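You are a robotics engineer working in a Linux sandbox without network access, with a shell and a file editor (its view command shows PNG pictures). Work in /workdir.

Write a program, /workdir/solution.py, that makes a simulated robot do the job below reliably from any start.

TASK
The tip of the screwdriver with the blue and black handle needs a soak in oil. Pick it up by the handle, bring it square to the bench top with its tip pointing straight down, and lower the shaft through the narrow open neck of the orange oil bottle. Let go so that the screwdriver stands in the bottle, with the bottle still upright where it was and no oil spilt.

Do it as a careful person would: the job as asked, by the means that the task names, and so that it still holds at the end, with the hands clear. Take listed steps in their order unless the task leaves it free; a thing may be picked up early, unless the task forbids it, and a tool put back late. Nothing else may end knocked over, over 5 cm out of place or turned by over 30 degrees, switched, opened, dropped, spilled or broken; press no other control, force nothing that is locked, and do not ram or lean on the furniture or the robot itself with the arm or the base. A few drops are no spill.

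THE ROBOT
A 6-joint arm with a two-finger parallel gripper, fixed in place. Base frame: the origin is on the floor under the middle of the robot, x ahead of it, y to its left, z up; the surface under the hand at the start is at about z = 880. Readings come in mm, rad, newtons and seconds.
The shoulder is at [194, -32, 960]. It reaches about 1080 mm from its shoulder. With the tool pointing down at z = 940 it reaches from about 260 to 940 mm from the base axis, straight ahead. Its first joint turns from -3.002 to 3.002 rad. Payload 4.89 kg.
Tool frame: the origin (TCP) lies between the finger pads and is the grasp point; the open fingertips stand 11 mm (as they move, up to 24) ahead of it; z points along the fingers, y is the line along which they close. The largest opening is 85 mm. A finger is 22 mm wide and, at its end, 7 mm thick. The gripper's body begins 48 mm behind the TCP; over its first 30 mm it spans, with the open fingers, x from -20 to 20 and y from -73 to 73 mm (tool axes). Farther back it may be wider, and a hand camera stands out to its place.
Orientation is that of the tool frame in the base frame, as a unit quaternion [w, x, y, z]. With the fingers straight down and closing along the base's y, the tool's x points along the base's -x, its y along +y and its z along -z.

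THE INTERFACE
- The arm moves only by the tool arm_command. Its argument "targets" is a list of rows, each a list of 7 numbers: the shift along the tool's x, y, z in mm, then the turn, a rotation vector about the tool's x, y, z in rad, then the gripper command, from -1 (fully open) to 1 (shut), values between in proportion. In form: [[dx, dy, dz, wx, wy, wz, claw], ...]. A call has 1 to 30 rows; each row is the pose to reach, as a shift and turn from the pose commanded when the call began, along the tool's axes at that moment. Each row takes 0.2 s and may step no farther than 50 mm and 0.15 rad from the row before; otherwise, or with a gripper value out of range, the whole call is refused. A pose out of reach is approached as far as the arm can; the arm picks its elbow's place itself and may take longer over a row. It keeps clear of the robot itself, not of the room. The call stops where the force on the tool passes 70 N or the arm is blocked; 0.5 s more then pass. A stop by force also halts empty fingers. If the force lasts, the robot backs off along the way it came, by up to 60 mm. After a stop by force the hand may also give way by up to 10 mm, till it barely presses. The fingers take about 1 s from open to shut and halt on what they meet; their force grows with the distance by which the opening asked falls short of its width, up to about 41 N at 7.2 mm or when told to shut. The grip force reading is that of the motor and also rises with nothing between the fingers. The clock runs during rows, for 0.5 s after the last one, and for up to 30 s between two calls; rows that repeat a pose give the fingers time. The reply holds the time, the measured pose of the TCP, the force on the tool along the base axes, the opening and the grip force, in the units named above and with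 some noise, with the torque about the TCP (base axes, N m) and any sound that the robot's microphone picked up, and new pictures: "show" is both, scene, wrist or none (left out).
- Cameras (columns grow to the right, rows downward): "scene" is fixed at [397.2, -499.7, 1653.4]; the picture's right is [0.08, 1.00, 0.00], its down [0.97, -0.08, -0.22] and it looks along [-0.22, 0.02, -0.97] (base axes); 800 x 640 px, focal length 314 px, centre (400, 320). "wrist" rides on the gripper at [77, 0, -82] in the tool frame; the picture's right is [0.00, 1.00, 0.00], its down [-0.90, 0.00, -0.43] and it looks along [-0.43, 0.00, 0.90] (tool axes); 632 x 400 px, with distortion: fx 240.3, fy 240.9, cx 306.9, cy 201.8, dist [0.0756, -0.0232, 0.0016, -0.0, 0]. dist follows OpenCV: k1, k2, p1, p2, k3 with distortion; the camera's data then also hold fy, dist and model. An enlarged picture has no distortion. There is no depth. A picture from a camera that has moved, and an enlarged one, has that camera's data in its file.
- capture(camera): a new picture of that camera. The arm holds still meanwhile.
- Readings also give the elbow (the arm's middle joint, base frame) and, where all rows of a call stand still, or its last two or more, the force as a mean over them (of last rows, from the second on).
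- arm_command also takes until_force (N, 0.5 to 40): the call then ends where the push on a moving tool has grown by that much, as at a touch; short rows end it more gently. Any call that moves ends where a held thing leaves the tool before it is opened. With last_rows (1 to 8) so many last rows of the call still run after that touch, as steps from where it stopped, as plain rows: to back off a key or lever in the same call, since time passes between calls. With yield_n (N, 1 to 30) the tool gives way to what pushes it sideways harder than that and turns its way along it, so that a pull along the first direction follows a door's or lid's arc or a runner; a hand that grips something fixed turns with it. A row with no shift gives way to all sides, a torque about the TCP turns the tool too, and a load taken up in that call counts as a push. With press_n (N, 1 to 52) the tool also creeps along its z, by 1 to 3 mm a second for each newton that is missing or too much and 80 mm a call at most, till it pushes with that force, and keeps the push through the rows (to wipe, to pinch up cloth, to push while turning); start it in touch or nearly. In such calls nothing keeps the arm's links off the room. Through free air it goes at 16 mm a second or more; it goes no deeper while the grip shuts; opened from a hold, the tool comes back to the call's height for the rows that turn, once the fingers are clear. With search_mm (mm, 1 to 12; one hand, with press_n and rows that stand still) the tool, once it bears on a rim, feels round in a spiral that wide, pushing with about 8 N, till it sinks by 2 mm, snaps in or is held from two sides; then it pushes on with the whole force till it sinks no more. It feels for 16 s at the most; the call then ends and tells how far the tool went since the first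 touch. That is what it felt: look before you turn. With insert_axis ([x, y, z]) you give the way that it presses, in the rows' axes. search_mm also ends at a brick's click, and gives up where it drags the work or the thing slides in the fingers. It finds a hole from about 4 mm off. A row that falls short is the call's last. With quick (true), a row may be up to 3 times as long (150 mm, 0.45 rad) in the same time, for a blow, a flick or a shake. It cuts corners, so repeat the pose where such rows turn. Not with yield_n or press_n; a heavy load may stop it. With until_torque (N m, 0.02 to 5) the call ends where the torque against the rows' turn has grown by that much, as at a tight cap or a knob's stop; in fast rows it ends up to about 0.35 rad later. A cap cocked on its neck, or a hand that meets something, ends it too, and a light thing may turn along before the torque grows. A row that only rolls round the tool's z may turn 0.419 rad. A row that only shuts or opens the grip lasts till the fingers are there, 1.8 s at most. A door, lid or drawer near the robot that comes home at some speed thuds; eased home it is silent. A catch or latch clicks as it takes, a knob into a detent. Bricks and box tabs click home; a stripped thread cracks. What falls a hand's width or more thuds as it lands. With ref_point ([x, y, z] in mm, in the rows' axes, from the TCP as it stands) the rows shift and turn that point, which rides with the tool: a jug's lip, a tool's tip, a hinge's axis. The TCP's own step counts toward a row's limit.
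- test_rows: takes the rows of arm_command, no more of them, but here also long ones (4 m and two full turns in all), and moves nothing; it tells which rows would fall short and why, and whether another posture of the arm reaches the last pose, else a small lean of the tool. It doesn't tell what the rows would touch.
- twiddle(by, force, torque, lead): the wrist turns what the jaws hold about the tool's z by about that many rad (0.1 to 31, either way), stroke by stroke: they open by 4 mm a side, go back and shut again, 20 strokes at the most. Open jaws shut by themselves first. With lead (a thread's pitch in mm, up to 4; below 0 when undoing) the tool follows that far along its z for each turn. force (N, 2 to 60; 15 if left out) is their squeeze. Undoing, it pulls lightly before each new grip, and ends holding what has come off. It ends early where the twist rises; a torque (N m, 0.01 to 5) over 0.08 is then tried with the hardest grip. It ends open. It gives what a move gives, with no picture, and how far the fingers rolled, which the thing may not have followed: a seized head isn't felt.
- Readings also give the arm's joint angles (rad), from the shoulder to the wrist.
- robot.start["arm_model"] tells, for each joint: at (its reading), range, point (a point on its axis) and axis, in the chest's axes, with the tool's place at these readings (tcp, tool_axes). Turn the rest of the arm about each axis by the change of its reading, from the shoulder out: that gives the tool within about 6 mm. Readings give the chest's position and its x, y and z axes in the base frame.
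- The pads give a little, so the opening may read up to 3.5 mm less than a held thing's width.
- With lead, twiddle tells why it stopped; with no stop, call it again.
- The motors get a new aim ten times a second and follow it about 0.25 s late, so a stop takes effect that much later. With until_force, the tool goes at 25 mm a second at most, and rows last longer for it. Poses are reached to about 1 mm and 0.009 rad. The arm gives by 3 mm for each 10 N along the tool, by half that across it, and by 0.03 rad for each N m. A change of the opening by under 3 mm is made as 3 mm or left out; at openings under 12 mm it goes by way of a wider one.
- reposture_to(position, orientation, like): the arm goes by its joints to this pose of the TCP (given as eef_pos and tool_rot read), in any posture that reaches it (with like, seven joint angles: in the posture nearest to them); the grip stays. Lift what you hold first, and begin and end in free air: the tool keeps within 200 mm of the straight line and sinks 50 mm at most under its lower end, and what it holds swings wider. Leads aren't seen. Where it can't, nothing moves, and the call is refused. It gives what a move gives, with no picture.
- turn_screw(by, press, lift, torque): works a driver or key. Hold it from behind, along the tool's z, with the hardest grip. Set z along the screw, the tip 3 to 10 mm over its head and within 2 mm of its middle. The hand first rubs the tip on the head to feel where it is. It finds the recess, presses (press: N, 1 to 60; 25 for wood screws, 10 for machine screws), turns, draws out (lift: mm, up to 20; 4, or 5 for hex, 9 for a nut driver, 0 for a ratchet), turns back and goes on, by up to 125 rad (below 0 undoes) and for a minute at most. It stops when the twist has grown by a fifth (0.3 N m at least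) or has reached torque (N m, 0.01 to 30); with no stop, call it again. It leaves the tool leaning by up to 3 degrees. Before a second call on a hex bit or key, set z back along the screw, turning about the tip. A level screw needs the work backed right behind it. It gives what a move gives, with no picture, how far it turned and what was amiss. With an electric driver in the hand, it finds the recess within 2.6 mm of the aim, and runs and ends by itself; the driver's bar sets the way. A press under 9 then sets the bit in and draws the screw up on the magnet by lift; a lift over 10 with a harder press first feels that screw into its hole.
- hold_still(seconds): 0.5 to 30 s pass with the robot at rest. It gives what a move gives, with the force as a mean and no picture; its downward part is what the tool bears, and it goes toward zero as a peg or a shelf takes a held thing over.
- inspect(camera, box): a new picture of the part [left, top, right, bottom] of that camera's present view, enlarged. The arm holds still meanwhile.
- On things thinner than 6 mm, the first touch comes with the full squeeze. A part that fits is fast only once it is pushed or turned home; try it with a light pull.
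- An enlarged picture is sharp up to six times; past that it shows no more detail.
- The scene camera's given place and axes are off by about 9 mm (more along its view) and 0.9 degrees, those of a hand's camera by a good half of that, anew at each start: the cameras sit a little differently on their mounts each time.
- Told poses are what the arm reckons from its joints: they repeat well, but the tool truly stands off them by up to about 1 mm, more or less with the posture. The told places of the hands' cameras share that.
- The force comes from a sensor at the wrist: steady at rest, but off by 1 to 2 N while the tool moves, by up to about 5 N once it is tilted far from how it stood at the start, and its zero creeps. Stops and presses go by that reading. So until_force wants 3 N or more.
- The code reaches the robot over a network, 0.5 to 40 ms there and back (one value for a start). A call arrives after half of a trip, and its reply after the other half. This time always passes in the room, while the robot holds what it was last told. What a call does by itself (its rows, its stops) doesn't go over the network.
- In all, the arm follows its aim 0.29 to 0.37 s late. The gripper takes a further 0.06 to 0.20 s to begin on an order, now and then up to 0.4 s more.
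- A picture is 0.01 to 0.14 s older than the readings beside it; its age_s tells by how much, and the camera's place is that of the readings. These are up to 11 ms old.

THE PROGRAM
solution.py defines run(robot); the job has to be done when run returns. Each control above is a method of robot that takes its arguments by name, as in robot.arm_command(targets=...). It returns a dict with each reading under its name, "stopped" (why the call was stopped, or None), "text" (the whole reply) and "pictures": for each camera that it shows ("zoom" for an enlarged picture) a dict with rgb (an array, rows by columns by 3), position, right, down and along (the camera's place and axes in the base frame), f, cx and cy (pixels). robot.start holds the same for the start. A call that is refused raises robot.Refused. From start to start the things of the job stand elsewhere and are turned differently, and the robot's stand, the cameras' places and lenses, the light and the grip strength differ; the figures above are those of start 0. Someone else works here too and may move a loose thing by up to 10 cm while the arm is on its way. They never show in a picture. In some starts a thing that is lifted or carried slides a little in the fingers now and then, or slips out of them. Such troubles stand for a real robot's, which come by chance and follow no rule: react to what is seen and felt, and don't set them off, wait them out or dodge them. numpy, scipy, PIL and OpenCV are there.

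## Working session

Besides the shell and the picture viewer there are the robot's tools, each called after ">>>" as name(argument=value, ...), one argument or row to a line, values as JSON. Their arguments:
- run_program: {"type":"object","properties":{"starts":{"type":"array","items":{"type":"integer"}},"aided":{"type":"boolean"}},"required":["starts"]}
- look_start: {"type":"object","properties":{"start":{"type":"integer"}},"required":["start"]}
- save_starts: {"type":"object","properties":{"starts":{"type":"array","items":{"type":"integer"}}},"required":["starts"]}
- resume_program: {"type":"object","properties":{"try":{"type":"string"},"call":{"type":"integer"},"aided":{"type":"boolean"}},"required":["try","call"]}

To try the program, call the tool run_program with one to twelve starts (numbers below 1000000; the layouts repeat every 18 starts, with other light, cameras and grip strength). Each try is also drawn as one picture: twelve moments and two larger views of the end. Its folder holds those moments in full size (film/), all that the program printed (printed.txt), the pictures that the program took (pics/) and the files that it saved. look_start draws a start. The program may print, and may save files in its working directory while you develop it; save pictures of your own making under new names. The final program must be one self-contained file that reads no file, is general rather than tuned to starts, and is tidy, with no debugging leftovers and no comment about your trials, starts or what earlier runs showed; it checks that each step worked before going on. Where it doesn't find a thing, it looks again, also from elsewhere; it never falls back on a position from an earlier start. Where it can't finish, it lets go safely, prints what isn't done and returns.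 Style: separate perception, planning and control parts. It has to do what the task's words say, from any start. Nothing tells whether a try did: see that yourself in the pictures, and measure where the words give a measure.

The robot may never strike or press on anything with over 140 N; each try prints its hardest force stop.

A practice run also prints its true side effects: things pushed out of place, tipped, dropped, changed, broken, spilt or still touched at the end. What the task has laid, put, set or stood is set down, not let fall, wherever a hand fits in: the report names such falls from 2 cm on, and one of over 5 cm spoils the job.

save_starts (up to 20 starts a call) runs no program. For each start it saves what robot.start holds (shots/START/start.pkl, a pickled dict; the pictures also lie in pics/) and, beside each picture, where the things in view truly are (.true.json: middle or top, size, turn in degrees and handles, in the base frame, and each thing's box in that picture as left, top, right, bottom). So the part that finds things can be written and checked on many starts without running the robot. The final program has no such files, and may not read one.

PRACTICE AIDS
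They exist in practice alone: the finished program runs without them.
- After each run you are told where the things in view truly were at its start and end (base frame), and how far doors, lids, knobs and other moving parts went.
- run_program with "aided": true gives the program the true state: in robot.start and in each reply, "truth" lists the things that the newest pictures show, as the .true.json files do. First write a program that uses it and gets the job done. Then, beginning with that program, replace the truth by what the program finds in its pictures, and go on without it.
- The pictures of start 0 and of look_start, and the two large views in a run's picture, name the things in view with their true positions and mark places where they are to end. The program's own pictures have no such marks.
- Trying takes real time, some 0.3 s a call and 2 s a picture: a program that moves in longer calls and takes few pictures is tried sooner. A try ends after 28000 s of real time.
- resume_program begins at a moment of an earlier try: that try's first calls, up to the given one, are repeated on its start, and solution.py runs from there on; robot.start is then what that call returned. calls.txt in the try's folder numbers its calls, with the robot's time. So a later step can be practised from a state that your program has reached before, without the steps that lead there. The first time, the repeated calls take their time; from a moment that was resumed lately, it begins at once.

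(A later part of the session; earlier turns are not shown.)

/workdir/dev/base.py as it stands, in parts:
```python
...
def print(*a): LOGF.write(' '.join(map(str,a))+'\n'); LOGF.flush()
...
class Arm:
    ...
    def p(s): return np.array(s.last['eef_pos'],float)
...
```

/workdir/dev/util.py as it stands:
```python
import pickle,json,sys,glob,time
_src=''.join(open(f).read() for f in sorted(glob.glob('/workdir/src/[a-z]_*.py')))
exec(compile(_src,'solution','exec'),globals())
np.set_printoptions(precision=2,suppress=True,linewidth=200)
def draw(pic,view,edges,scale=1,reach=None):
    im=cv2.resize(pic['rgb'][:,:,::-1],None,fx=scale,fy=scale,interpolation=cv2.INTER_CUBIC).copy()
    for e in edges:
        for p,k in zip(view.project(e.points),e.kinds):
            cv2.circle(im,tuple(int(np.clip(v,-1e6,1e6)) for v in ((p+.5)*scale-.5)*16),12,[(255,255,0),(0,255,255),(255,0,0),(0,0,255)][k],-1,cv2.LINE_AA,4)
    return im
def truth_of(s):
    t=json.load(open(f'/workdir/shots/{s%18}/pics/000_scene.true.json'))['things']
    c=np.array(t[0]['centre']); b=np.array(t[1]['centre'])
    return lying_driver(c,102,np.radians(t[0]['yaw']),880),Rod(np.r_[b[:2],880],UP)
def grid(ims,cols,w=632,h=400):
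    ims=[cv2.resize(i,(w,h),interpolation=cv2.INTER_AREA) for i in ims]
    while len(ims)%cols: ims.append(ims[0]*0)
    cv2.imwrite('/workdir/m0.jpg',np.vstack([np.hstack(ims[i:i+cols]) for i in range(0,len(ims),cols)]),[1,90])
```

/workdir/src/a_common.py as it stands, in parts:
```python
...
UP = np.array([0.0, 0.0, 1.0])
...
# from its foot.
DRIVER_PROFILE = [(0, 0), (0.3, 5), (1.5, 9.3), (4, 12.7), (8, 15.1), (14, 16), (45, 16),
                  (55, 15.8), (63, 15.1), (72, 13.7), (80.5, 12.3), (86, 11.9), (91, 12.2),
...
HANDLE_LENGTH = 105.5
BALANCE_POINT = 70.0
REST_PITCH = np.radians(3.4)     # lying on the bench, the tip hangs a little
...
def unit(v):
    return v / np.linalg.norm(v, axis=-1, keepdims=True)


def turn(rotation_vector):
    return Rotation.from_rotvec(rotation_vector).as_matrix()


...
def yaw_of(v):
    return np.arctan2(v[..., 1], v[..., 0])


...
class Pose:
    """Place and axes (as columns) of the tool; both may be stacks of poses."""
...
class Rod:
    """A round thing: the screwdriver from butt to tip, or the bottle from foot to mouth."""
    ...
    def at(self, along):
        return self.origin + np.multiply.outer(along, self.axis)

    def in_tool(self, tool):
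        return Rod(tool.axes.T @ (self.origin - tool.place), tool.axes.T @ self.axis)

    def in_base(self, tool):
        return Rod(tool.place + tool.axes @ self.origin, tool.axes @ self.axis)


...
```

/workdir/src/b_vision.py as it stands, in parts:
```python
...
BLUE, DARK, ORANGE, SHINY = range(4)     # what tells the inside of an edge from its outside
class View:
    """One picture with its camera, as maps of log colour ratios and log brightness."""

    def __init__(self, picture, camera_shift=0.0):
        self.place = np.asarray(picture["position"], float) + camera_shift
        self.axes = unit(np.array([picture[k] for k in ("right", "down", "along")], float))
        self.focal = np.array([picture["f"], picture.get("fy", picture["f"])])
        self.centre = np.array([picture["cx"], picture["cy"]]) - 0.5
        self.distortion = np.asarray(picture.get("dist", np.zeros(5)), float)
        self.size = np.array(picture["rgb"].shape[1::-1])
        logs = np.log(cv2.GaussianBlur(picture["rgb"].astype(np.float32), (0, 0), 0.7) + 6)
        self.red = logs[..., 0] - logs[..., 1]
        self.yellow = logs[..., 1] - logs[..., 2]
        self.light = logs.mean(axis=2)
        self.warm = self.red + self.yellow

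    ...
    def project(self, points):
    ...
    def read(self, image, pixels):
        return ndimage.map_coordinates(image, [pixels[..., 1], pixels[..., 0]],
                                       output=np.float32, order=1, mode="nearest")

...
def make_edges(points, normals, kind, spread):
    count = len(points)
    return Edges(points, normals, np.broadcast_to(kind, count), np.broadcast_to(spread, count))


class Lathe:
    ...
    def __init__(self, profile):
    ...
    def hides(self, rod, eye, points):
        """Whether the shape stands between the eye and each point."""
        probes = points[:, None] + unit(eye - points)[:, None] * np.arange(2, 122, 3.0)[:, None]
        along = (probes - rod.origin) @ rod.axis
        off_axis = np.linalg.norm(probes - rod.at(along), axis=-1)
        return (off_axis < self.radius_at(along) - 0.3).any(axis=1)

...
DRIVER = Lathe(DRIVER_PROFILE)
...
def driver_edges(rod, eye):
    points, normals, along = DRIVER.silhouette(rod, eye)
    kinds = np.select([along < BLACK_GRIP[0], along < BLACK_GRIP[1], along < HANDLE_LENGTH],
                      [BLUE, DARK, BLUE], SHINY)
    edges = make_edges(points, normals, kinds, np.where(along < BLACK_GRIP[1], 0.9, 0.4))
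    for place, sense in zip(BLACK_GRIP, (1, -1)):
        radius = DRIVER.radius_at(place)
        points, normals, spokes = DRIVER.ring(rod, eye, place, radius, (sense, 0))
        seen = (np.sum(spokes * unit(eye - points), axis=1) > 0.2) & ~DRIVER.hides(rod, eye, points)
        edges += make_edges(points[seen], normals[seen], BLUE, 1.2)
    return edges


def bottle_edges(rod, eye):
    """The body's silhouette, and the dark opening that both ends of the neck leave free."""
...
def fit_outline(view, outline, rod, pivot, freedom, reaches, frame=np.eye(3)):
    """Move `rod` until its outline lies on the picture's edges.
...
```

View /workdir/m0.jpg

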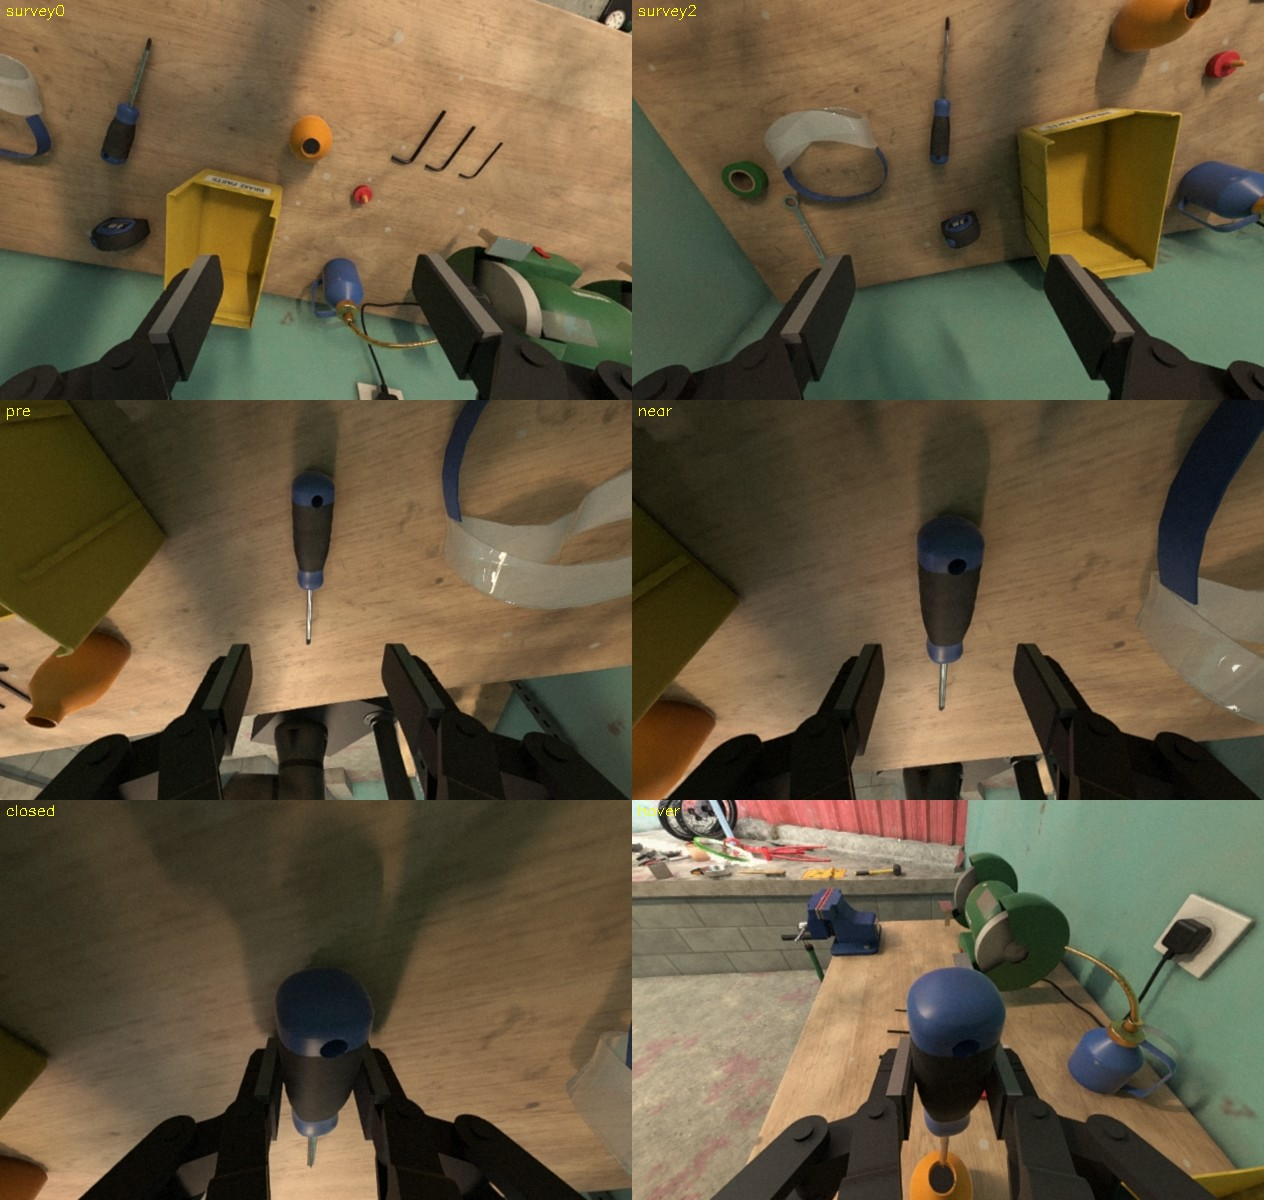

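```bash
cd /workdir && cat > dev/t2.py <<'EOF'
exec(open('dev/util.py').read())
def finger_outline(tool):
    def outline(rod, eye):
        parts=[]
        for side in (-1,1):
            inner,outer=side*42.5,side*49.5
            corners=np.array([(11,outer,-20),(11,outer,11),(11,inner,11),(-11,inner,11),(-11,inner,-20)],float)
            corners=rod.origin+corners@tool.axes.T
            for a,b in zip(corners,corners[1:]):
                pts=a+np.outer(np.linspace(.15,.85,10),b-a)
                n=unit(np.cross(b-a,pts-eye))*-side
                mid=rod.origin+tool.axes@np.array([0,side*46,-5.])
                n=n*np.sign(np.sum(n*(pts-mid),axis=1))[:,None]
                parts.append(make_edges(pts,n,SHINY,.25))
        return sum(parts[1:],parts[0])
    return outline
ims=[]
for s in range(8):
    L={e['tag']:e for e in pickle.load(open(f'runs/006_start{s}/log.pkl','rb'))}
    out=[]
    for t in ('survey0','survey1','survey2'):
        e=L[t]; v=View(e['pic']); tool=Pose(e['p'],e['R'])
        r,sup=fit_outline(v,finger_outline(tool),Rod(tool.place,tool.axes[:,2]),0,[8,8,8,1e-4,1e-4,1e-4],[10,8,6,4,3,2,1.5,1],tool.axes)
        out.append(tool.axes.T@(tool.place-r.origin))
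        if t=='survey1' and s<6: ims.append(draw(e['pic'],v,[finger_outline(tool)(r,v.place)],3)[650:1200,350:1550])
    print(s,*out)
grid(ims,2,800,366)
EOF
python dev/t2.py
```

```text
0 [ 1.16 -3.63  5.86] [ 1.15 -3.76  6.67] [ 1.18 -3.63  5.9 ]
1 [-5.74  1.45  4.46] [-6.09  1.16  3.62] [-6.37  1.    3.64]
2 [-0.4   2.29 -0.06] [-0.66  1.82  0.17] [-0.85  1.41  0.46]
3 [-1.21 -0.09  4.74] [-1.53 -0.36  4.79] [-1.87  0.23  3.53]
4 [-3.66  0.32  4.51] [-4.44  0.35  2.48] [-3.92 -0.18  2.89]
5 [ 0.57 -2.46  0.83] [-0.26 -2.15  1.91] [-0.24 -1.78  0.24]
6 [-3.35  5.03  0.88] [-3.12  4.76  1.39] [ 1.84 -2.83  1.93]
7 [3.72 0.74 4.32] [3.56 0.67 3.91] [-0.68 -1.76  4.49]
```

View /workdir/m0.jpg

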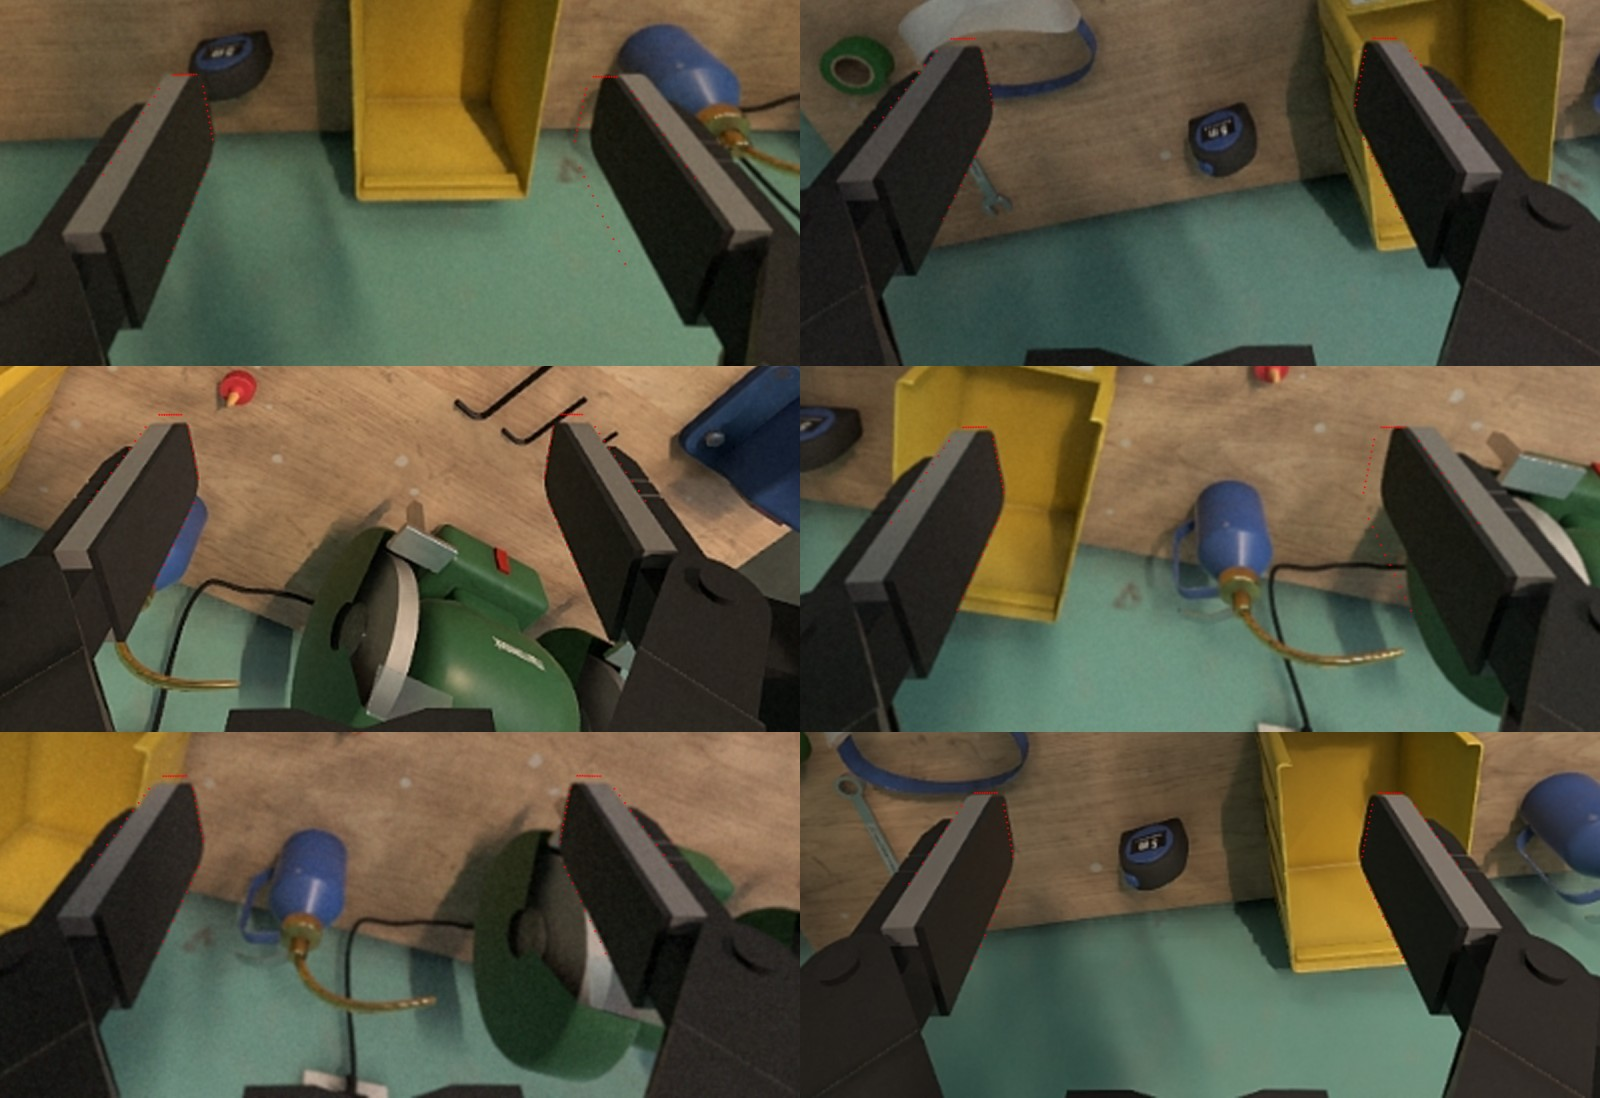

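```bash
cd /workdir && cat > dev/t3.py <<'EOF'
exec(open('dev/util.py').read())
from scipy.optimize import least_squares
import itertools
def feats(pic):
    v=View(pic)
    fine=v.light-cv2.GaussianBlur(v.light,(0,0),12)
    im=np.clip(128+500*fine,0,255).astype(np.uint8)
    k,d=cv2.SIFT_create(2500,contrastThreshold=.02).detectAndCompute(im,None)
    px=np.array([p.pt for p in k])-.25
    flat=cv2.undistortPoints(((px-v.centre)/v.focal)[:,None],np.eye(3),v.distortion)[:,0]
    return v,np.c_[flat,np.ones(len(flat))],d
def ground(v,tool,rays,x):
    place=v.place+tool@x[:3]; r=rays@v.axes@turn(tool@x[3:]).T
    return place[:2]+r[:,:2]*((880-place[2])/np.minimum(r[:,2],-.05))[:,None]
def calib(es,verbose=False):
    F=[(*feats(e['pic']),e['R']) for e in es]; pairs=[]
    for a,b in itertools.combinations(F,2):
        ga,gb=(ground(f[0],f[3],f[1],np.zeros(6)) for f in (a,b))
        near=(np.linalg.norm(ga[:,None]-gb,axis=2)<45)&(np.linalg.norm(ga-a[0].place[:2],axis=1)<700)[:,None]
        m=[p[0] for p in cv2.BFMatcher().knnMatch(a[2],b[2],2,mask=near.astype(np.uint8)) if len(p)==2 and p[0].distance<.7*p[1].distance]
        pairs.append((a,b,[p.queryIdx for p in m],[p.trainIdx for p in m]))
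    def res(x): return np.concatenate([(ground(a[0],a[3],a[1][i],x)-ground(b[0],b[3],b[1][j],x)).ravel() for a,b,i,j in pairs])
    x=np.zeros(6); sc=np.array([5,5,5,.008,.008,.008])
    for f in (8,3,1):
        x=least_squares(lambda x:np.r_[res(x),x/sc],x,loss='cauchy',f_scale=f,x_scale=sc).x
    r=np.linalg.norm(res(x).reshape(-1,2),axis=1)
    if verbose: print(x[:3],np.degrees(x[3:]),len(r),(r<2).sum(),np.median(r[r<3]).round(2))
    return x
if __name__=='__main__':
  out={}
  for s in range(8):
    L={e['tag']:e for e in pickle.load(open(f'runs/006_start{s}/log.pkl','rb'))}
    print(s); t0=time.time()
    calib([L[t] for t in ('survey0','survey1','survey2')],1)
    out[s]=calib([L[t] for t in ('survey0','survey1','survey2','pre')],1)
    print(time.time()-t0)
  pickle.dump(out,open('dev/cal.pkl','wb'))
EOF
python dev/t3.py
```

```text
0
[ 3.41 -1.16 13.4 ] [-0.52  0.18 -0.52] 493 274 1.04
[-3.77 -6.32  9.01] [-0.55  0.14  0.17] 554 294 0.99
2.6761367321014404
1
[-8.32  2.69  1.67] [-0.57 -0.23  0.11] 262 151 0.92
[-7.28  0.97  3.02] [-0.56 -0.2   0.28] 333 179 0.94
2.6741154193878174
2
[-0.21  0.31  0.54] [0.13 0.56 0.54] 540 354 0.78
[-2.8   2.42 -0.94] [0.11 0.58 0.19] 621 405 0.76
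2.3716976642608643
3
[-27.03 -22.69  11.17] [-0.26 -0.07  0.82] 1406 883 0.94
[-5.91 -2.92  8.54] [-0.3  -0.14  0.27] 1550 960 0.93
2.4939019680023193
4
[-3.83  0.98  2.79] [-0.32 -0.33 -0.01] 461 214 1.15
[-0.53 -2.33  5.24] [-0.46 -0.56  0.11] 510 215 1.28
2.643099069595337
5
[-4.61  0.   -6.65] [-0.44 -0.43 -0.55] 565 442 0.72
[ 0.46 -3.13 -1.03] [-0.53 -0.18 -0.19] 767 510 1.04
2.5847129821777344
6
[2.21 8.74 2.75] [-0.22  0.5   0.38] 801 476 0.89
[-4.53  5.05 -0.01] [-0.23  0.5   0.16] 863 502 0.89
2.630014181137085
7
[ 8.55 13.06 10.61] [-0.17 -0.15 -1.3 ] 916 556 1.03
[-2.56  2.86  8.3 ] [-0.14 -0.01  0.3 ] 1072 575 1.18
2.5010011196136475
```

```bash
cd /workdir && python - <<'EOF'
import re
s=open('src/b_vision.py').read()
s=s.replace('''    def __init__(self, picture, camera_shift=0.0):
        self.place = np.asarray(picture["position"], float) + camera_shift
        self.axes = unit(np.array([picture[k] for k in ("right", "down", "along")], float))
''','''    def __init__(self, picture, shift=np.zeros(3), twist=np.zeros(3)):
        self.place = np.asarray(picture["position"], float) + shift
        self.axes = unit(np.array([picture[k] for k in ("right", "down", "along")])) @ turn(twist).T
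''')
open('src/b_vision.py','w').write(s)
EOF
cat > dev/t4.py <<'EOF'
exec(open('dev/t3.py').read().split("if __name__")[0])
# start 0: calibrate on everything, then look at the screwdriver's real outline
es=[]
for run in ('002','005','006'):
    for e in pickle.load(open(f'runs/{run}_start0/log.pkl','rb')):
        print(run,e['tag'],'dist' in e['pic'],e['p'],end=' | ')
        if 'dist' in e['pic'] and e['pic']['rgb'].shape[0]==400 and e['tag'] in('survey0','survey1','survey2','pre','near','sd_top','b_top','lie0','lie1','lie2','lift2'): es.append(e)
print(); print([e['tag'] for e in es])
x=calib(es,1)
pickle.dump(x,open('dev/cal0.pkl','wb'))
EOF
python dev/t4.py
```

```text
002 hand_scene False [  75.7 -513.4 1262.2] | 002 sd_top True [ 357.8 -500.9 1017.7] | 002 sd_top_z False [ 357.8 -500.9 1017.7] | 002 sd_handle_z False [ 357.8 -500.9 1017.7] | 002 sd_shaft_z False [ 357.8 -500.9 1017.7] | 002 b_top True [ 537.1 -282.4 1079.9] | 002 b_top_z False [ 537.1 -282.4 1079.9] | 002 b_side True [ 401.1 -405.5 1017.5] | 002 b_side_z False [ 401.1 -405.5 1017.5] | 002 scene False [ 401.1 -405.5 1017.5] | 002 scene_hand False [ 401.1 -405.5 1017.5] | 005 lie0 True [ 347.3 -507.2 1020.3] | 005 lie0z False [ 347.3 -507.2 1020.3] | 005 lie1 True [ 289.3 -538.8 1014. ] | 005 lie1z False [ 289.3 -538.8 1014. ] | 005 lie2 True [ 256.2 -556.5  991.9] | 005 lie2z False [ 256.2 -556.5  991.9] | 005 carry True [ 384.5 -510.5 1314.9] | 005 carry True [ 400.6 -480.1 1329.3] | 005 scene False [ 375.7 -438.2 1330.3] | 005 side0 False [ 375.7 -438.2 1330.3] | 005 scene False [ 371.5 -431.  1330.4] | 005 side1 False [ 371.5 -431.  1330.4] | 006 survey0 True [ 506.8 -299.5 1229.9] | 006 survey1 True [ 430.5 -433.3 1228.9] | 006 survey2 True [ 355.7 -565.9 1230.6] | 006 pre True [ 355.2 -566.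  1037.3] | 006 pre_z False [ 355.2 -566.  1037.3] | 006 near True [ 355.1 -566.1  952. ] | 006 down True [ 354.8 -566.   906. ] | 006 closed True [ 354.9 -566.1  906. ] | 006 closed_z False [ 354.9 -566.1  906. ] | 006 lift True [ 355.1 -565.8  935.9] | 006 lift2 True [ 355.1 -565.8 1160.3] | 006 lift2_z False [ 355.1 -565.8 1160.3] | 006 carry True [ 436.1 -390.2 1167.4] | 006 carry True [ 460.6 -337.8 1170. ] | 006 hover_s False [ 460.6 -337.8 1170. ] | 006 hover True [ 460.6 -337.8 1170. ] | 006 hover_s False [ 500.1 -305.2 1158.9] | 006 hover True [ 500.1 -305.2 1158.9] | 006 hover_s False [ 500.  -305.6 1158.1] | 006 hover True [ 500.  -305.6 1158.1] | 006 hover_z False [ 500.  -305.6 1158.1] | 006 hover_z2 False [ 500.  -305.6 1158.1] | 006 in1 True [ 499.5 -306.  1112.2] | 006 in1_z False [ 499.5 -306.  1112.2] | 006 in2 True [ 499.8 -306.  1050.6] | 006 in2_z False [ 499.8 -306.  1050.6] | 006 in3 True [ 499.8 -305.8 1043.1] | 006 open1 True [ 499.8 -305.7 1043.1] | 006 open2 True [ 499.8 -305.7 1043.1] | 006 end True [ 433.7 -361.  1071.2] | 006 end_s False [ 433.7 -361.  1071.2] | 006 end_sz False [ 433.7 -361.  1071.2] | 
['sd_top', 'b_top', 'lie0', 'lie1', 'lie2', 'survey0', 'survey1', 'survey2', 'pre', 'near', 'lift2']
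[-4.05 -5.46  8.51] [-0.45  0.16  0.1 ] 3406 1439 0.97
```

```bash
cd /workdir && cat > dev/t5.py <<'EOF'
exec(open('dev/util.py').read())
x=pickle.load(open('dev/cal0.pkl','rb'))
d0,b0=truth_of(0); ims=[]
for run,tags in (('002',['sd_top_z','sd_handle_z','sd_shaft_z','b_top_z','b_side_z']),('005',['lie0z','lie1z','lie2z']),('006',['survey0','survey1','survey2','pre','pre_z','near','down','closed'])):
    L={e['tag']:e for e in pickle.load(open(f'runs/{run}_start0/log.pkl','rb'))}
    for t in tags:
        e=L[t]; v=View(e['pic'],e['R']@x[:3],e['R']@x[3:])
        for name,fn,rod,piv,fr in (('sd',driver_edges,d0,70,[20,20,20,.1,.1,.1]),('b',bottle_edges,b0,60,[20,20,20,.002,.002,.002])):
            if t.startswith('survey') or (name=='b')==t.startswith('b_'):
                r,sup=fit_outline(v,fn,rod,piv,fr,[6,5,3,2,2,2])
                print(t,name,'off',(r.at(piv)-rod.at(piv)),'axis',np.degrees([yaw_of(r.axis),np.arcsin(r.axis[2])]),round(sup,2))
                if t in('sd_top_z','lie2z'):
                    # unwrap on the plane through the axis facing the camera
                    r=d0; side=unit(np.cross(r.axis,v.place-r.origin))
                    A,B=np.meshgrid(np.arange(-10,215,.15),np.arange(-24,24,.15))
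                    px=v.project(r.at(A)+B[...,None]*side).astype('f4')
                    im=cv2.remap(e['pic']['rgb'][:,:,::-1].copy(),px[...,0],px[...,1],cv2.INTER_CUBIC); im=(255*(im/255.)**.7).astype('u1')
                    for sg in(1,-1): cv2.polylines(im,[np.array([((a+10)/.15,(24+sg*b)/.15) for a,b in DRIVER_PROFILE]).astype(np.int32)],False,(0,255,255))
                    for a in range(0,211,10): cv2.putText(im,str(a),(int((a+10)/.15),12),0,.4,(0,0,255)); cv2.line(im,(int((a+10)/.15),0),(int((a+10)/.15),25),(0,0,255))
                    ims.append(im)
cv2.imwrite('m0.jpg',np.vstack(ims))
EOF
python dev/t5.py
```

```text
sd_top_z sd off [ 1.5  -2.94 -2.73] axis [118.41  -0.42] 0.95
sd_handle_z sd off [ 1.33 -2.76 -0.86] axis [118.35  -0.22] 0.9
sd_shaft_z sd off [ 1.85 -3.11  4.91] axis [118.69  -2.12] 1.0
b_top_z b off [ 0.69 -0.08  1.11] axis [89.18 89.98] 0.91
b_side_z b off [-1.49 -0.93  1.09] axis [47.57 89.99] 0.71
lie0z sd off [ 3.04 -2.29  4.44] axis [120.91  -6.79] 0.78
lie1z sd off [ 1.72 -2.64 -1.81] axis [118.7   -1.19] 0.93
lie2z sd off [ 2.66 -2.07 -1.14] axis [119.7   -1.22] 0.9
survey0 sd off [ 2.01 -2.05  0.43] axis [115.84   1.85] 1.0
survey0 b off [  3.3   -0.59 -15.93] axis [136.9   89.98] 0.92
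survey1 sd off [ 1.15 -4.37 -5.73] axis [117.35   1.64] 1.0
survey1 b off [  9.92   6.49 -21.13] axis [37.57 90.  ] 0.96
survey2 sd off [  2.26  -3.5  -13.82] axis [118.87  -1.64] 0.98
survey2 b off [ 3.65  4.48 -8.01] axis [-73.18  89.99] 0.88
pre sd off [-0.45  0.1  -2.96] axis [118.65  -6.72] 0.98
pre_z sd off [ 0.   -0.06 -1.29] axis [118.26  -7.24] 0.98
near sd off [ 0.1  -0.89 -0.38] axis [118.36  -5.64] 0.96
down sd off [ 0.55 -1.35  0.57] axis [118.45  -4.47] 0.93
closed sd off [ 1.09 -1.74  0.91] axis [118.7   -4.98] 0.83
```

View /workdir/m0.jpg

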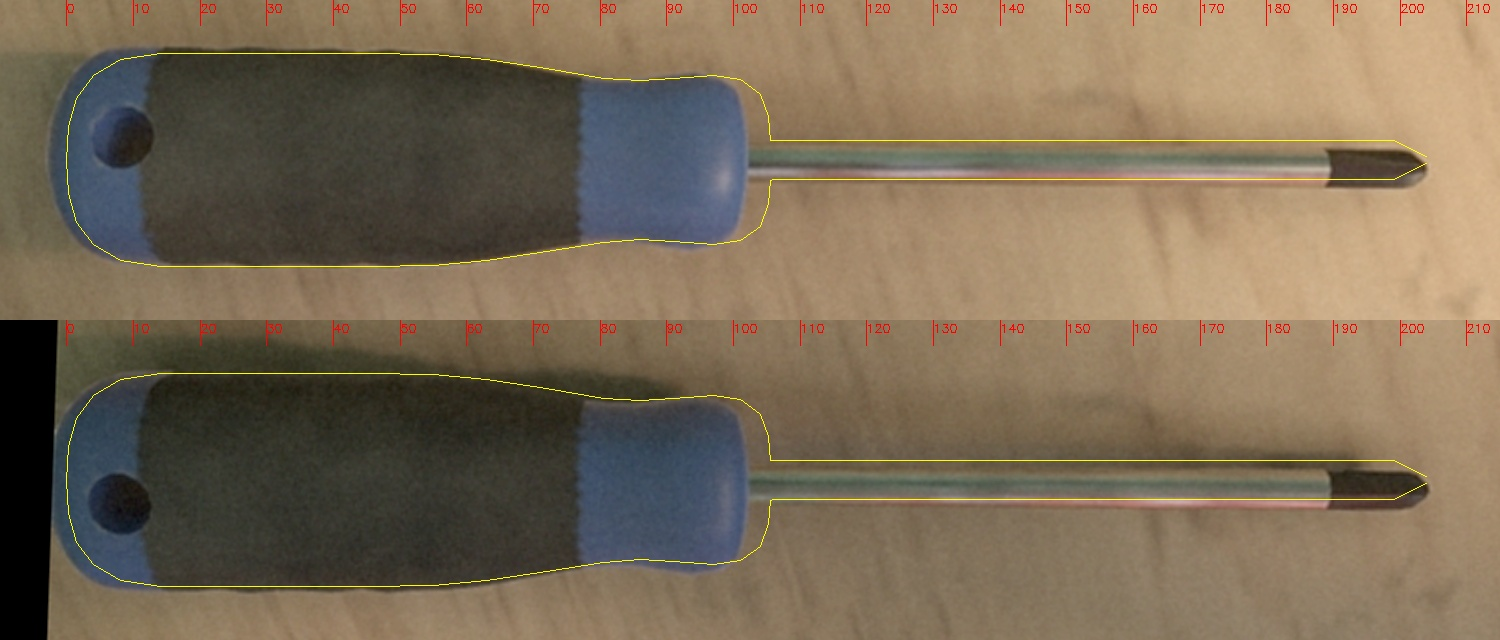

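```bash
cd /workdir && python - <<'EOF'
s=open('src/a_common.py').read()
a=s.index('DRIVER_PROFILE ='); b=s.index('BALANCE_POINT')
s=s[:a]+'''DRIVER_PROFILE = [(0, 0), (0.3, 5), (1.5, 9.3), (4, 12.7), (8, 15.1), (14, 16.1), (44, 16.2),
                  (54, 15.9), (62, 15.1), (70, 13.7), (78.5, 12.3), (84, 11.9), (89, 12.1),
                  (95, 12.6), (99, 12), (101.7, 9.9), (102.8, 6.5), (103.1, 3), (103.6, 2.9),
                  (199.5, 2.9), (203.7, 0.9), (204, 0)]
DRIVER_LENGTH = 204.0
BLACK_GRIP = (14.0, 78.3)        # the handle is blue before and after this stretch
HANDLE_LENGTH = 103.1
BLACK_TIP = 189.0
'''+s[b:]
open('src/a_common.py','w').write(s)
s=open('src/b_vision.py').read()
s=s.replace('''    kinds = np.select([along < BLACK_GRIP[0], along < BLACK_GRIP[1], along < HANDLE_LENGTH],
                      [BLUE, DARK, BLUE], SHINY)
''','''    stretch = np.searchsorted([*BLACK_GRIP, HANDLE_LENGTH, BLACK_TIP], along)
    kinds = np.array([BLUE, DARK, BLUE, SHINY, DARK])[stretch]
''').replace("np.where(along < BLACK_GRIP[1], 0.9, 0.4))","np.array([0.9, 0.9, 0.4, 0.8, 0.3])[stretch])")
open('src/b_vision.py','w').write(s)
EOF
python dev/t5.py | grep -v ' b off'
cat > dev/t6.py <<'EOF'
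exec(open('dev/util.py').read())
cal=pickle.load(open('dev/cal.pkl','rb')); ims=[]
def held_edges(tool):
    def f(rod,eye):
        e=driver_edges(rod,eye); al=(e.points-rod.origin)@rod.axis
        return e[(e.kinds!=DARK)|(al>150)]
    return f
for s in (0,1,3,4,7):
    x=cal[s]; L=pickle.load(open(f'runs/006_start{s}/log.pkl','rb'))
    for e in L:
        t=e['tag']
        if t not in('closed','lift','lift2_z','hover','hover_z2','in1','in2'): continue
        v=View(e['pic'],e['R']@x[:3],e['R']@x[3:]); tool=Pose(e['p'],e['R'])
        a=np.radians(18.4); ax=np.array([-np.cos(a),0,np.sin(a)]); r0=Rod(np.array([3,0,10.5])-45.5*ax,ax).in_base(tool)
        r,sup=fit_outline(v,held_edges(tool),r0,45.5,[8,3,8,.02,.2,.03],[8,6,4,3,2,2],tool.axes)
        h=r.in_tool(tool); T={k['name']:k for k in e['truth']}
        sd=T.get('cross screwdriver'); tr=''
        if sd:
            hp=tool.axes.T@(sd['handles'][0]-tool.place); c=tool.axes.T@(sd['centre']-tool.place); d=unit(c-hp); tr=f"true {hp} {np.degrees(np.arctan2(d[2],-d[0]))+3.4:.1f} {np.degrees(d[1]):.1f}"
        out=''
        if t in('hover','hover_z2','in1','in2'):
            b0=Rod(np.r_[T['oil bottle']['centre'][:2],880],UP)
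            def be(rod,eye):
                ee=bottle_edges(rod,eye); return ee[~DRIVER.hides(r,eye,ee.points)]
            b,sb=fit_outline(v,be,b0,94,[15,15,1,.002,.002,.002],[8,6,4,3,2,2]); out=f"b {b.origin-b0.origin} {sb:.2f} tip-b {r.at(204)-b.at(94)}"
        print(s,t,h.at(45.5),np.degrees([np.arctan2(h.axis[2],-h.axis[0]),h.axis[1]]),round(sup,2),tr,out)
        if t in('lift2_z','hover_z2') and s<4: ims.append(draw(e['pic'],v,[held_edges(tool)(r,v.place)]+([be(b,v.place)] if out else []),2))
grid(ims,2,790,500)
EOF
python dev/t6.py
```

```text
sd_top_z sd off [ 0.5  -1.11 -0.68] axis [118.4   -2.31] 0.97
sd_handle_z sd off [ 0.4  -1.03  0.78] axis [118.35  -2.38] 0.9
sd_shaft_z sd off [ 0.57 -1.13  5.23] axis [118.53  -4.25] 0.98
lie0z sd off [ 0.47 -1.07  0.85] axis [119.87  -5.25] 0.74
lie1z sd off [ 0.51 -0.77  0.08] axis [118.56  -2.15] 0.95
lie2z sd off [ 0.9  -0.51  0.5 ] axis [119.16  -2.26] 0.92
survey0 sd off [1.72 0.92 2.44] axis [116.86  -0.16] 0.99
survey1 sd off [ 0.42 -2.03 -3.9 ] axis [118.07  -1.26] 0.99
survey2 sd off [ 1.07 -1.42 -7.57] axis [118.77  -1.63] 0.99
pre sd off [-1.07  1.33 -2.84] axis [118.49  -4.01] 0.97
pre_z sd off [-0.96  1.47 -1.74] axis [118.46  -5.18] 0.95
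near sd off [-0.17 -0.42  0.08] axis [118.39  -4.12] 0.95
down sd off [ 0.5  -1.15  0.73] axis [118.43  -4.32] 0.95
closed sd off [ 1.1  -1.55  1.29] axis [118.66  -4.55] 0.84
0 closed [ 4.49 -1.08  8.95] [19.29 -0.51] 0.91 true [ 2.79 -0.1  10.64] 18.3 -0.3 
0 lift [ 4.02 -0.98  9.13] [19.18 -0.52] 0.94 true [ 2.94  0.16 10.5 ] 17.4 -0.3 
0 lift2_z [ 4.88 -1.41  6.89] [18.99 -0.28] 0.77 true [2.81 0.18 9.91] 18.5 -0.2 
0 hover [ 6.94 -0.87  8.87] [20.48 -0.35] 0.73 true [ 3.31  0.17 10.29] 17.7 -0.2 b [4.63 4.98 0.18] 0.56 tip-b [-38.81 -30.6   41.38]
0 hover [ 6.65 -0.96  8.19] [20.52 -0.21] 0.81 true [ 2.52  0.96 10.54] 18.0 -0.3 b [-0.47  1.08 -0.25] 0.87 tip-b [ 4.8   4.58 30.54]
0 hover [ 6.93 -0.92  8.3 ] [20.78  0.01] 0.83 true [ 3.3   0.69 10.64] 17.5 -0.6 b [-0.28  1.13 -0.2 ] 0.87 tip-b [ 7.28  4.24 30.09]
0 hover_z2 [ 6.75 -1.21  7.86] [20.3  -0.14] 0.8 true [3.06 0.05 9.91] 18.3 0.0 b [-0.22  1.63 -0.44] 0.84 tip-b [ 5.38  3.14 30.23]
0 in1 [ 6.56 -1.25  8.86] [20.42 -0.29] 0.72 true [ 3.22  0.18 10.53] 17.8 -0.3 b [ 0.01  1.76 -0.7 ] 0.81 tip-b [  3.81   4.12 -15.97]
0 in2 [ 6.37 -1.06  8.69] [20.51 -0.34] 0.72 true [ 2.77 -0.12 10.44] 17.8 -0.3 b [ 0.73  2.55 -0.07] 0.82 tip-b [  3.65   3.16 -78.3 ]
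1 closed [ 2.99 -0.21 11.07] [17.36 -0.95] 0.7 true [ 1.56  0.26 10.14] 18.5 -0.8 
1 lift [ 4.17 -0.27  7.17] [20.56 -0.95] 0.83 true [ 2.04  0.47 10.64] 17.4 -0.6 
1 lift2_z [ 4.79 -0.32  6.84] [20.72 -0.72] 0.97 true [ 2.49 -0.2   9.48] 18.5 -0.6 
1 hover [4.66 0.48 8.17] [20.88 -0.31] 0.8 true [2.38 0.07 9.9 ] 18.6 0.2 b [ 5.25  3.32 -0.2 ] 0.55 tip-b [-38.19 -30.43  39.61]
1 hover [4.96 0.4  7.89] [21.18 -0.34] 0.9 true [1.95 0.07 9.97] 17.6 -0.4 b [ 1.51 -0.3  -0.56] 0.75 tip-b [ 3.46  4.9  29.84]
1 hover [5.33 0.05 7.85] [21.29 -0.21] 0.88 true [ 2.29  0.17 10.01] 19.2 -0.5 b [ 1.41 -0.1  -0.53] 0.78 tip-b [ 5.29  5.92 29.86]
1 hover_z2 [5.49 0.06 7.5 ] [20.87 -0.37] 0.87 true [ 2.29  0.17 10.01] 19.2 -0.5 b [ 1.73  0.42 -0.63] 0.88 tip-b [ 3.58  4.76 30.15]
1 in1 [5.18 0.59 7.96] [21.34 -0.42] 0.79 true [ 2.41  0.34 10.83] 18.0 -0.8 b [ 2.23  0.9  -1.26] 0.97 tip-b [  5.03   3.23 -14.47]
1 in2 [4.86 0.5  8.36] [21.47 -0.94] 0.71 true [1.99 0.31 9.91] 18.6 -0.9 b [ 1.99  1.   -0.76] 0.88 tip-b [  3.54   6.93 -77.23]
3 closed [ 5.65 -0.09  7.96] [19.74  0.31] 0.86 true [ 3.16  0.26 10.44] 18.3 0.1 
3 lift [ 5.54 -0.36  7.84] [19.78  0.39] 0.81 true [ 3.13  0.08 10.03] 18.6 0.2 
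3 lift2_z [ 5.63 -0.54  7.56] [20.02  0.12] 0.67 true [ 3.12 -0.14 10.24] 17.5 0.2 
3 hover [7.13 0.04 8.19] [20.44  0.51] 0.74 true [ 3.34  0.17 10.41] 17.5 0.3 b [ 0.26 -5.87 -0.08] 0.55 tip-b [-8.63 48.74 41.99]
3 hover [ 6.66 -0.07  8.79] [19.87  0.18] 0.76 true [ 3.53  0.12 10.69] 18.0 0.6 b [-0.23 -0.52 -0.44] 0.85 tip-b [ 2.09 -6.31 29.61]
3 hover [ 6.81 -0.22  8.3 ] [20.09  0.26] 0.74 true [ 3.01  0.03 10.33] 18.0 0.6 b [-0.4  -0.59 -0.53] 0.82 tip-b [ 2.11 -3.84 30.39]
3 hover_z2 [ 7.06 -0.41  7.9 ] [20.55  0.53] 0.72 true [ 3.01  0.03 10.33] 18.0 0.6 b [-0.14 -1.38 -0.82] 0.97 tip-b [ 1.43 -4.08 31.11]
3 in1 [ 6.81 -0.3   8.56] [20.55  0.23] 0.72 true [ 2.77  0.34 10.45] 18.2 0.2 b [-0.36 -1.81 -1.2 ] 0.91 tip-b [  1.62  -3.61 -13.72]
3 in2 [6.7  0.28 8.53] [20.07  0.3 ] 0.69 true [ 3.25  0.66 10.47] 17.7 -0.4 b [-0.05 -1.98 -0.64] 0.86 tip-b [  2.15  -1.08 -76.9 ]
4 closed [10.75 -1.06  8.88] [20.94  0.44] 0.76 true [ 3.54 -0.1  10.33] 18.6 0.3 
4 lift [ 9.93 -1.1  10.16] [20.26 -0.15] 0.93 true [ 3.87  0.54 10.46] 18.2 -0.3 
4 lift2_z [10.77 -1.45  8.77] [20.5  -0.49] 0.76 true [ 3.88  0.45 10.03] 18.8 -0.9 
4 hover [11.74 -1.7   9.83] [20.8   0.01] 0.74 true [ 5.65  0.38 11.26] 17.8 0.3 b [-3.28 -6.65 -0.29] 0.63 tip-b [29.37 36.03 46.21]
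4 hover [11.59 -1.89  9.81] [21.13 -0.3 ] 0.74 true [ 4.86  0.6  11.05] 18.5 -0.2 b [ 0.3  -2.99 -0.51] 0.81 tip-b [-3.83 -7.47 33.04]
4 hover [11.25 -2.    9.82] [20.87 -0.3 ] 0.75 true [ 5.    0.21 11.49] 17.8 0.4 b [ 0.02 -3.2  -0.93] 0.81 tip-b [-2.92 -4.11 32.09]
4 hover_z2 [11.48 -2.13  9.46] [20.67 -0.26] 0.77 true [ 5.    0.21 11.49] 17.8 0.4 b [ 0.17 -3.35 -0.37] 0.78 tip-b [-2.53 -3.32 31.83]
4 in1 [11.42 -1.82  9.86] [20.61 -0.02] 0.73 true [ 4.67  0.4  10.84] 18.5 -0.2 b [-0.57 -3.99 -0.69] 0.93 tip-b [ -1.89  -3.16 -12.91]
4 in2 [11.29 -1.68 10.39] [20.73  0.3 ] 0.71 true [ 5.3   0.26 11.46] 17.7 0.5 b [-0.75 -4.29 -0.06] 0.81 tip-b [ -2.63  -1.99 -76.22]
7 closed [6.02 1.45 5.94] [20.15 -1.32] 0.67 true [ 2.62  0.2  10.58] 18.3 -0.2 
7 lift [5.74 2.55 5.17] [20.12  0.3 ] 0.78 true [ 2.4  -0.2  10.33] 18.1 0.3 
7 lift2_z [5.76 2.08 5.72] [19.29 -0.19] 0.77 true [ 2.09  0.49 10.83] 17.4 -0.2 
7 hover [7.31 0.69 6.97] [20.69  0.07] 0.75 true [ 2.37 -0.2  11.75] 17.2 0.3 b [ 5.13  3.2  -0.  ] 0.50 tip-b [-38.14 -32.55  42.84]
7 hover [7.6  0.63 6.98] [20.82  0.04] 0.85 true [ 2.92  0.24 10.79] 18.0 -0.5 b [ 1.35 -1.24 -0.4 ] 0.86 tip-b [ 3.98  5.85 31.7 ]
7 hover [7.47 0.56 7.25] [20.69  0.13] 0.87 true [ 2.27  0.43 11.38] 18.1 -0.7 b [ 1.39 -0.84 -0.42] 0.86 tip-b [ 4.67  5.26 31.35]
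7 hover_z2 [7.78 0.63 6.81] [20.49  0.09] 0.86 true [ 2.27  0.43 11.38] 18.1 -0.7 b [ 1.59 -0.43 -0.39] 0.94 tip-b [ 3.77  4.3  31.73]
7 in1 [7.02 0.55 7.16] [20.45 -0.02] 0.74 true [ 2.66 -0.52 10.73] 18.6 0.2 b [ 1.08 -0.68 -0.72] 0.93 tip-b [  4.22   2.7  -13.38]
7 in2 [6.97 0.58 7.1 ] [20.84 -0.4 ] 0.74 true [ 2.33  0.05 11.35] 17.8 -0.5 b [ 1.16 -0.38 -0.46] 0.90 tip-b [  4.67   3.8  -75.13]
```

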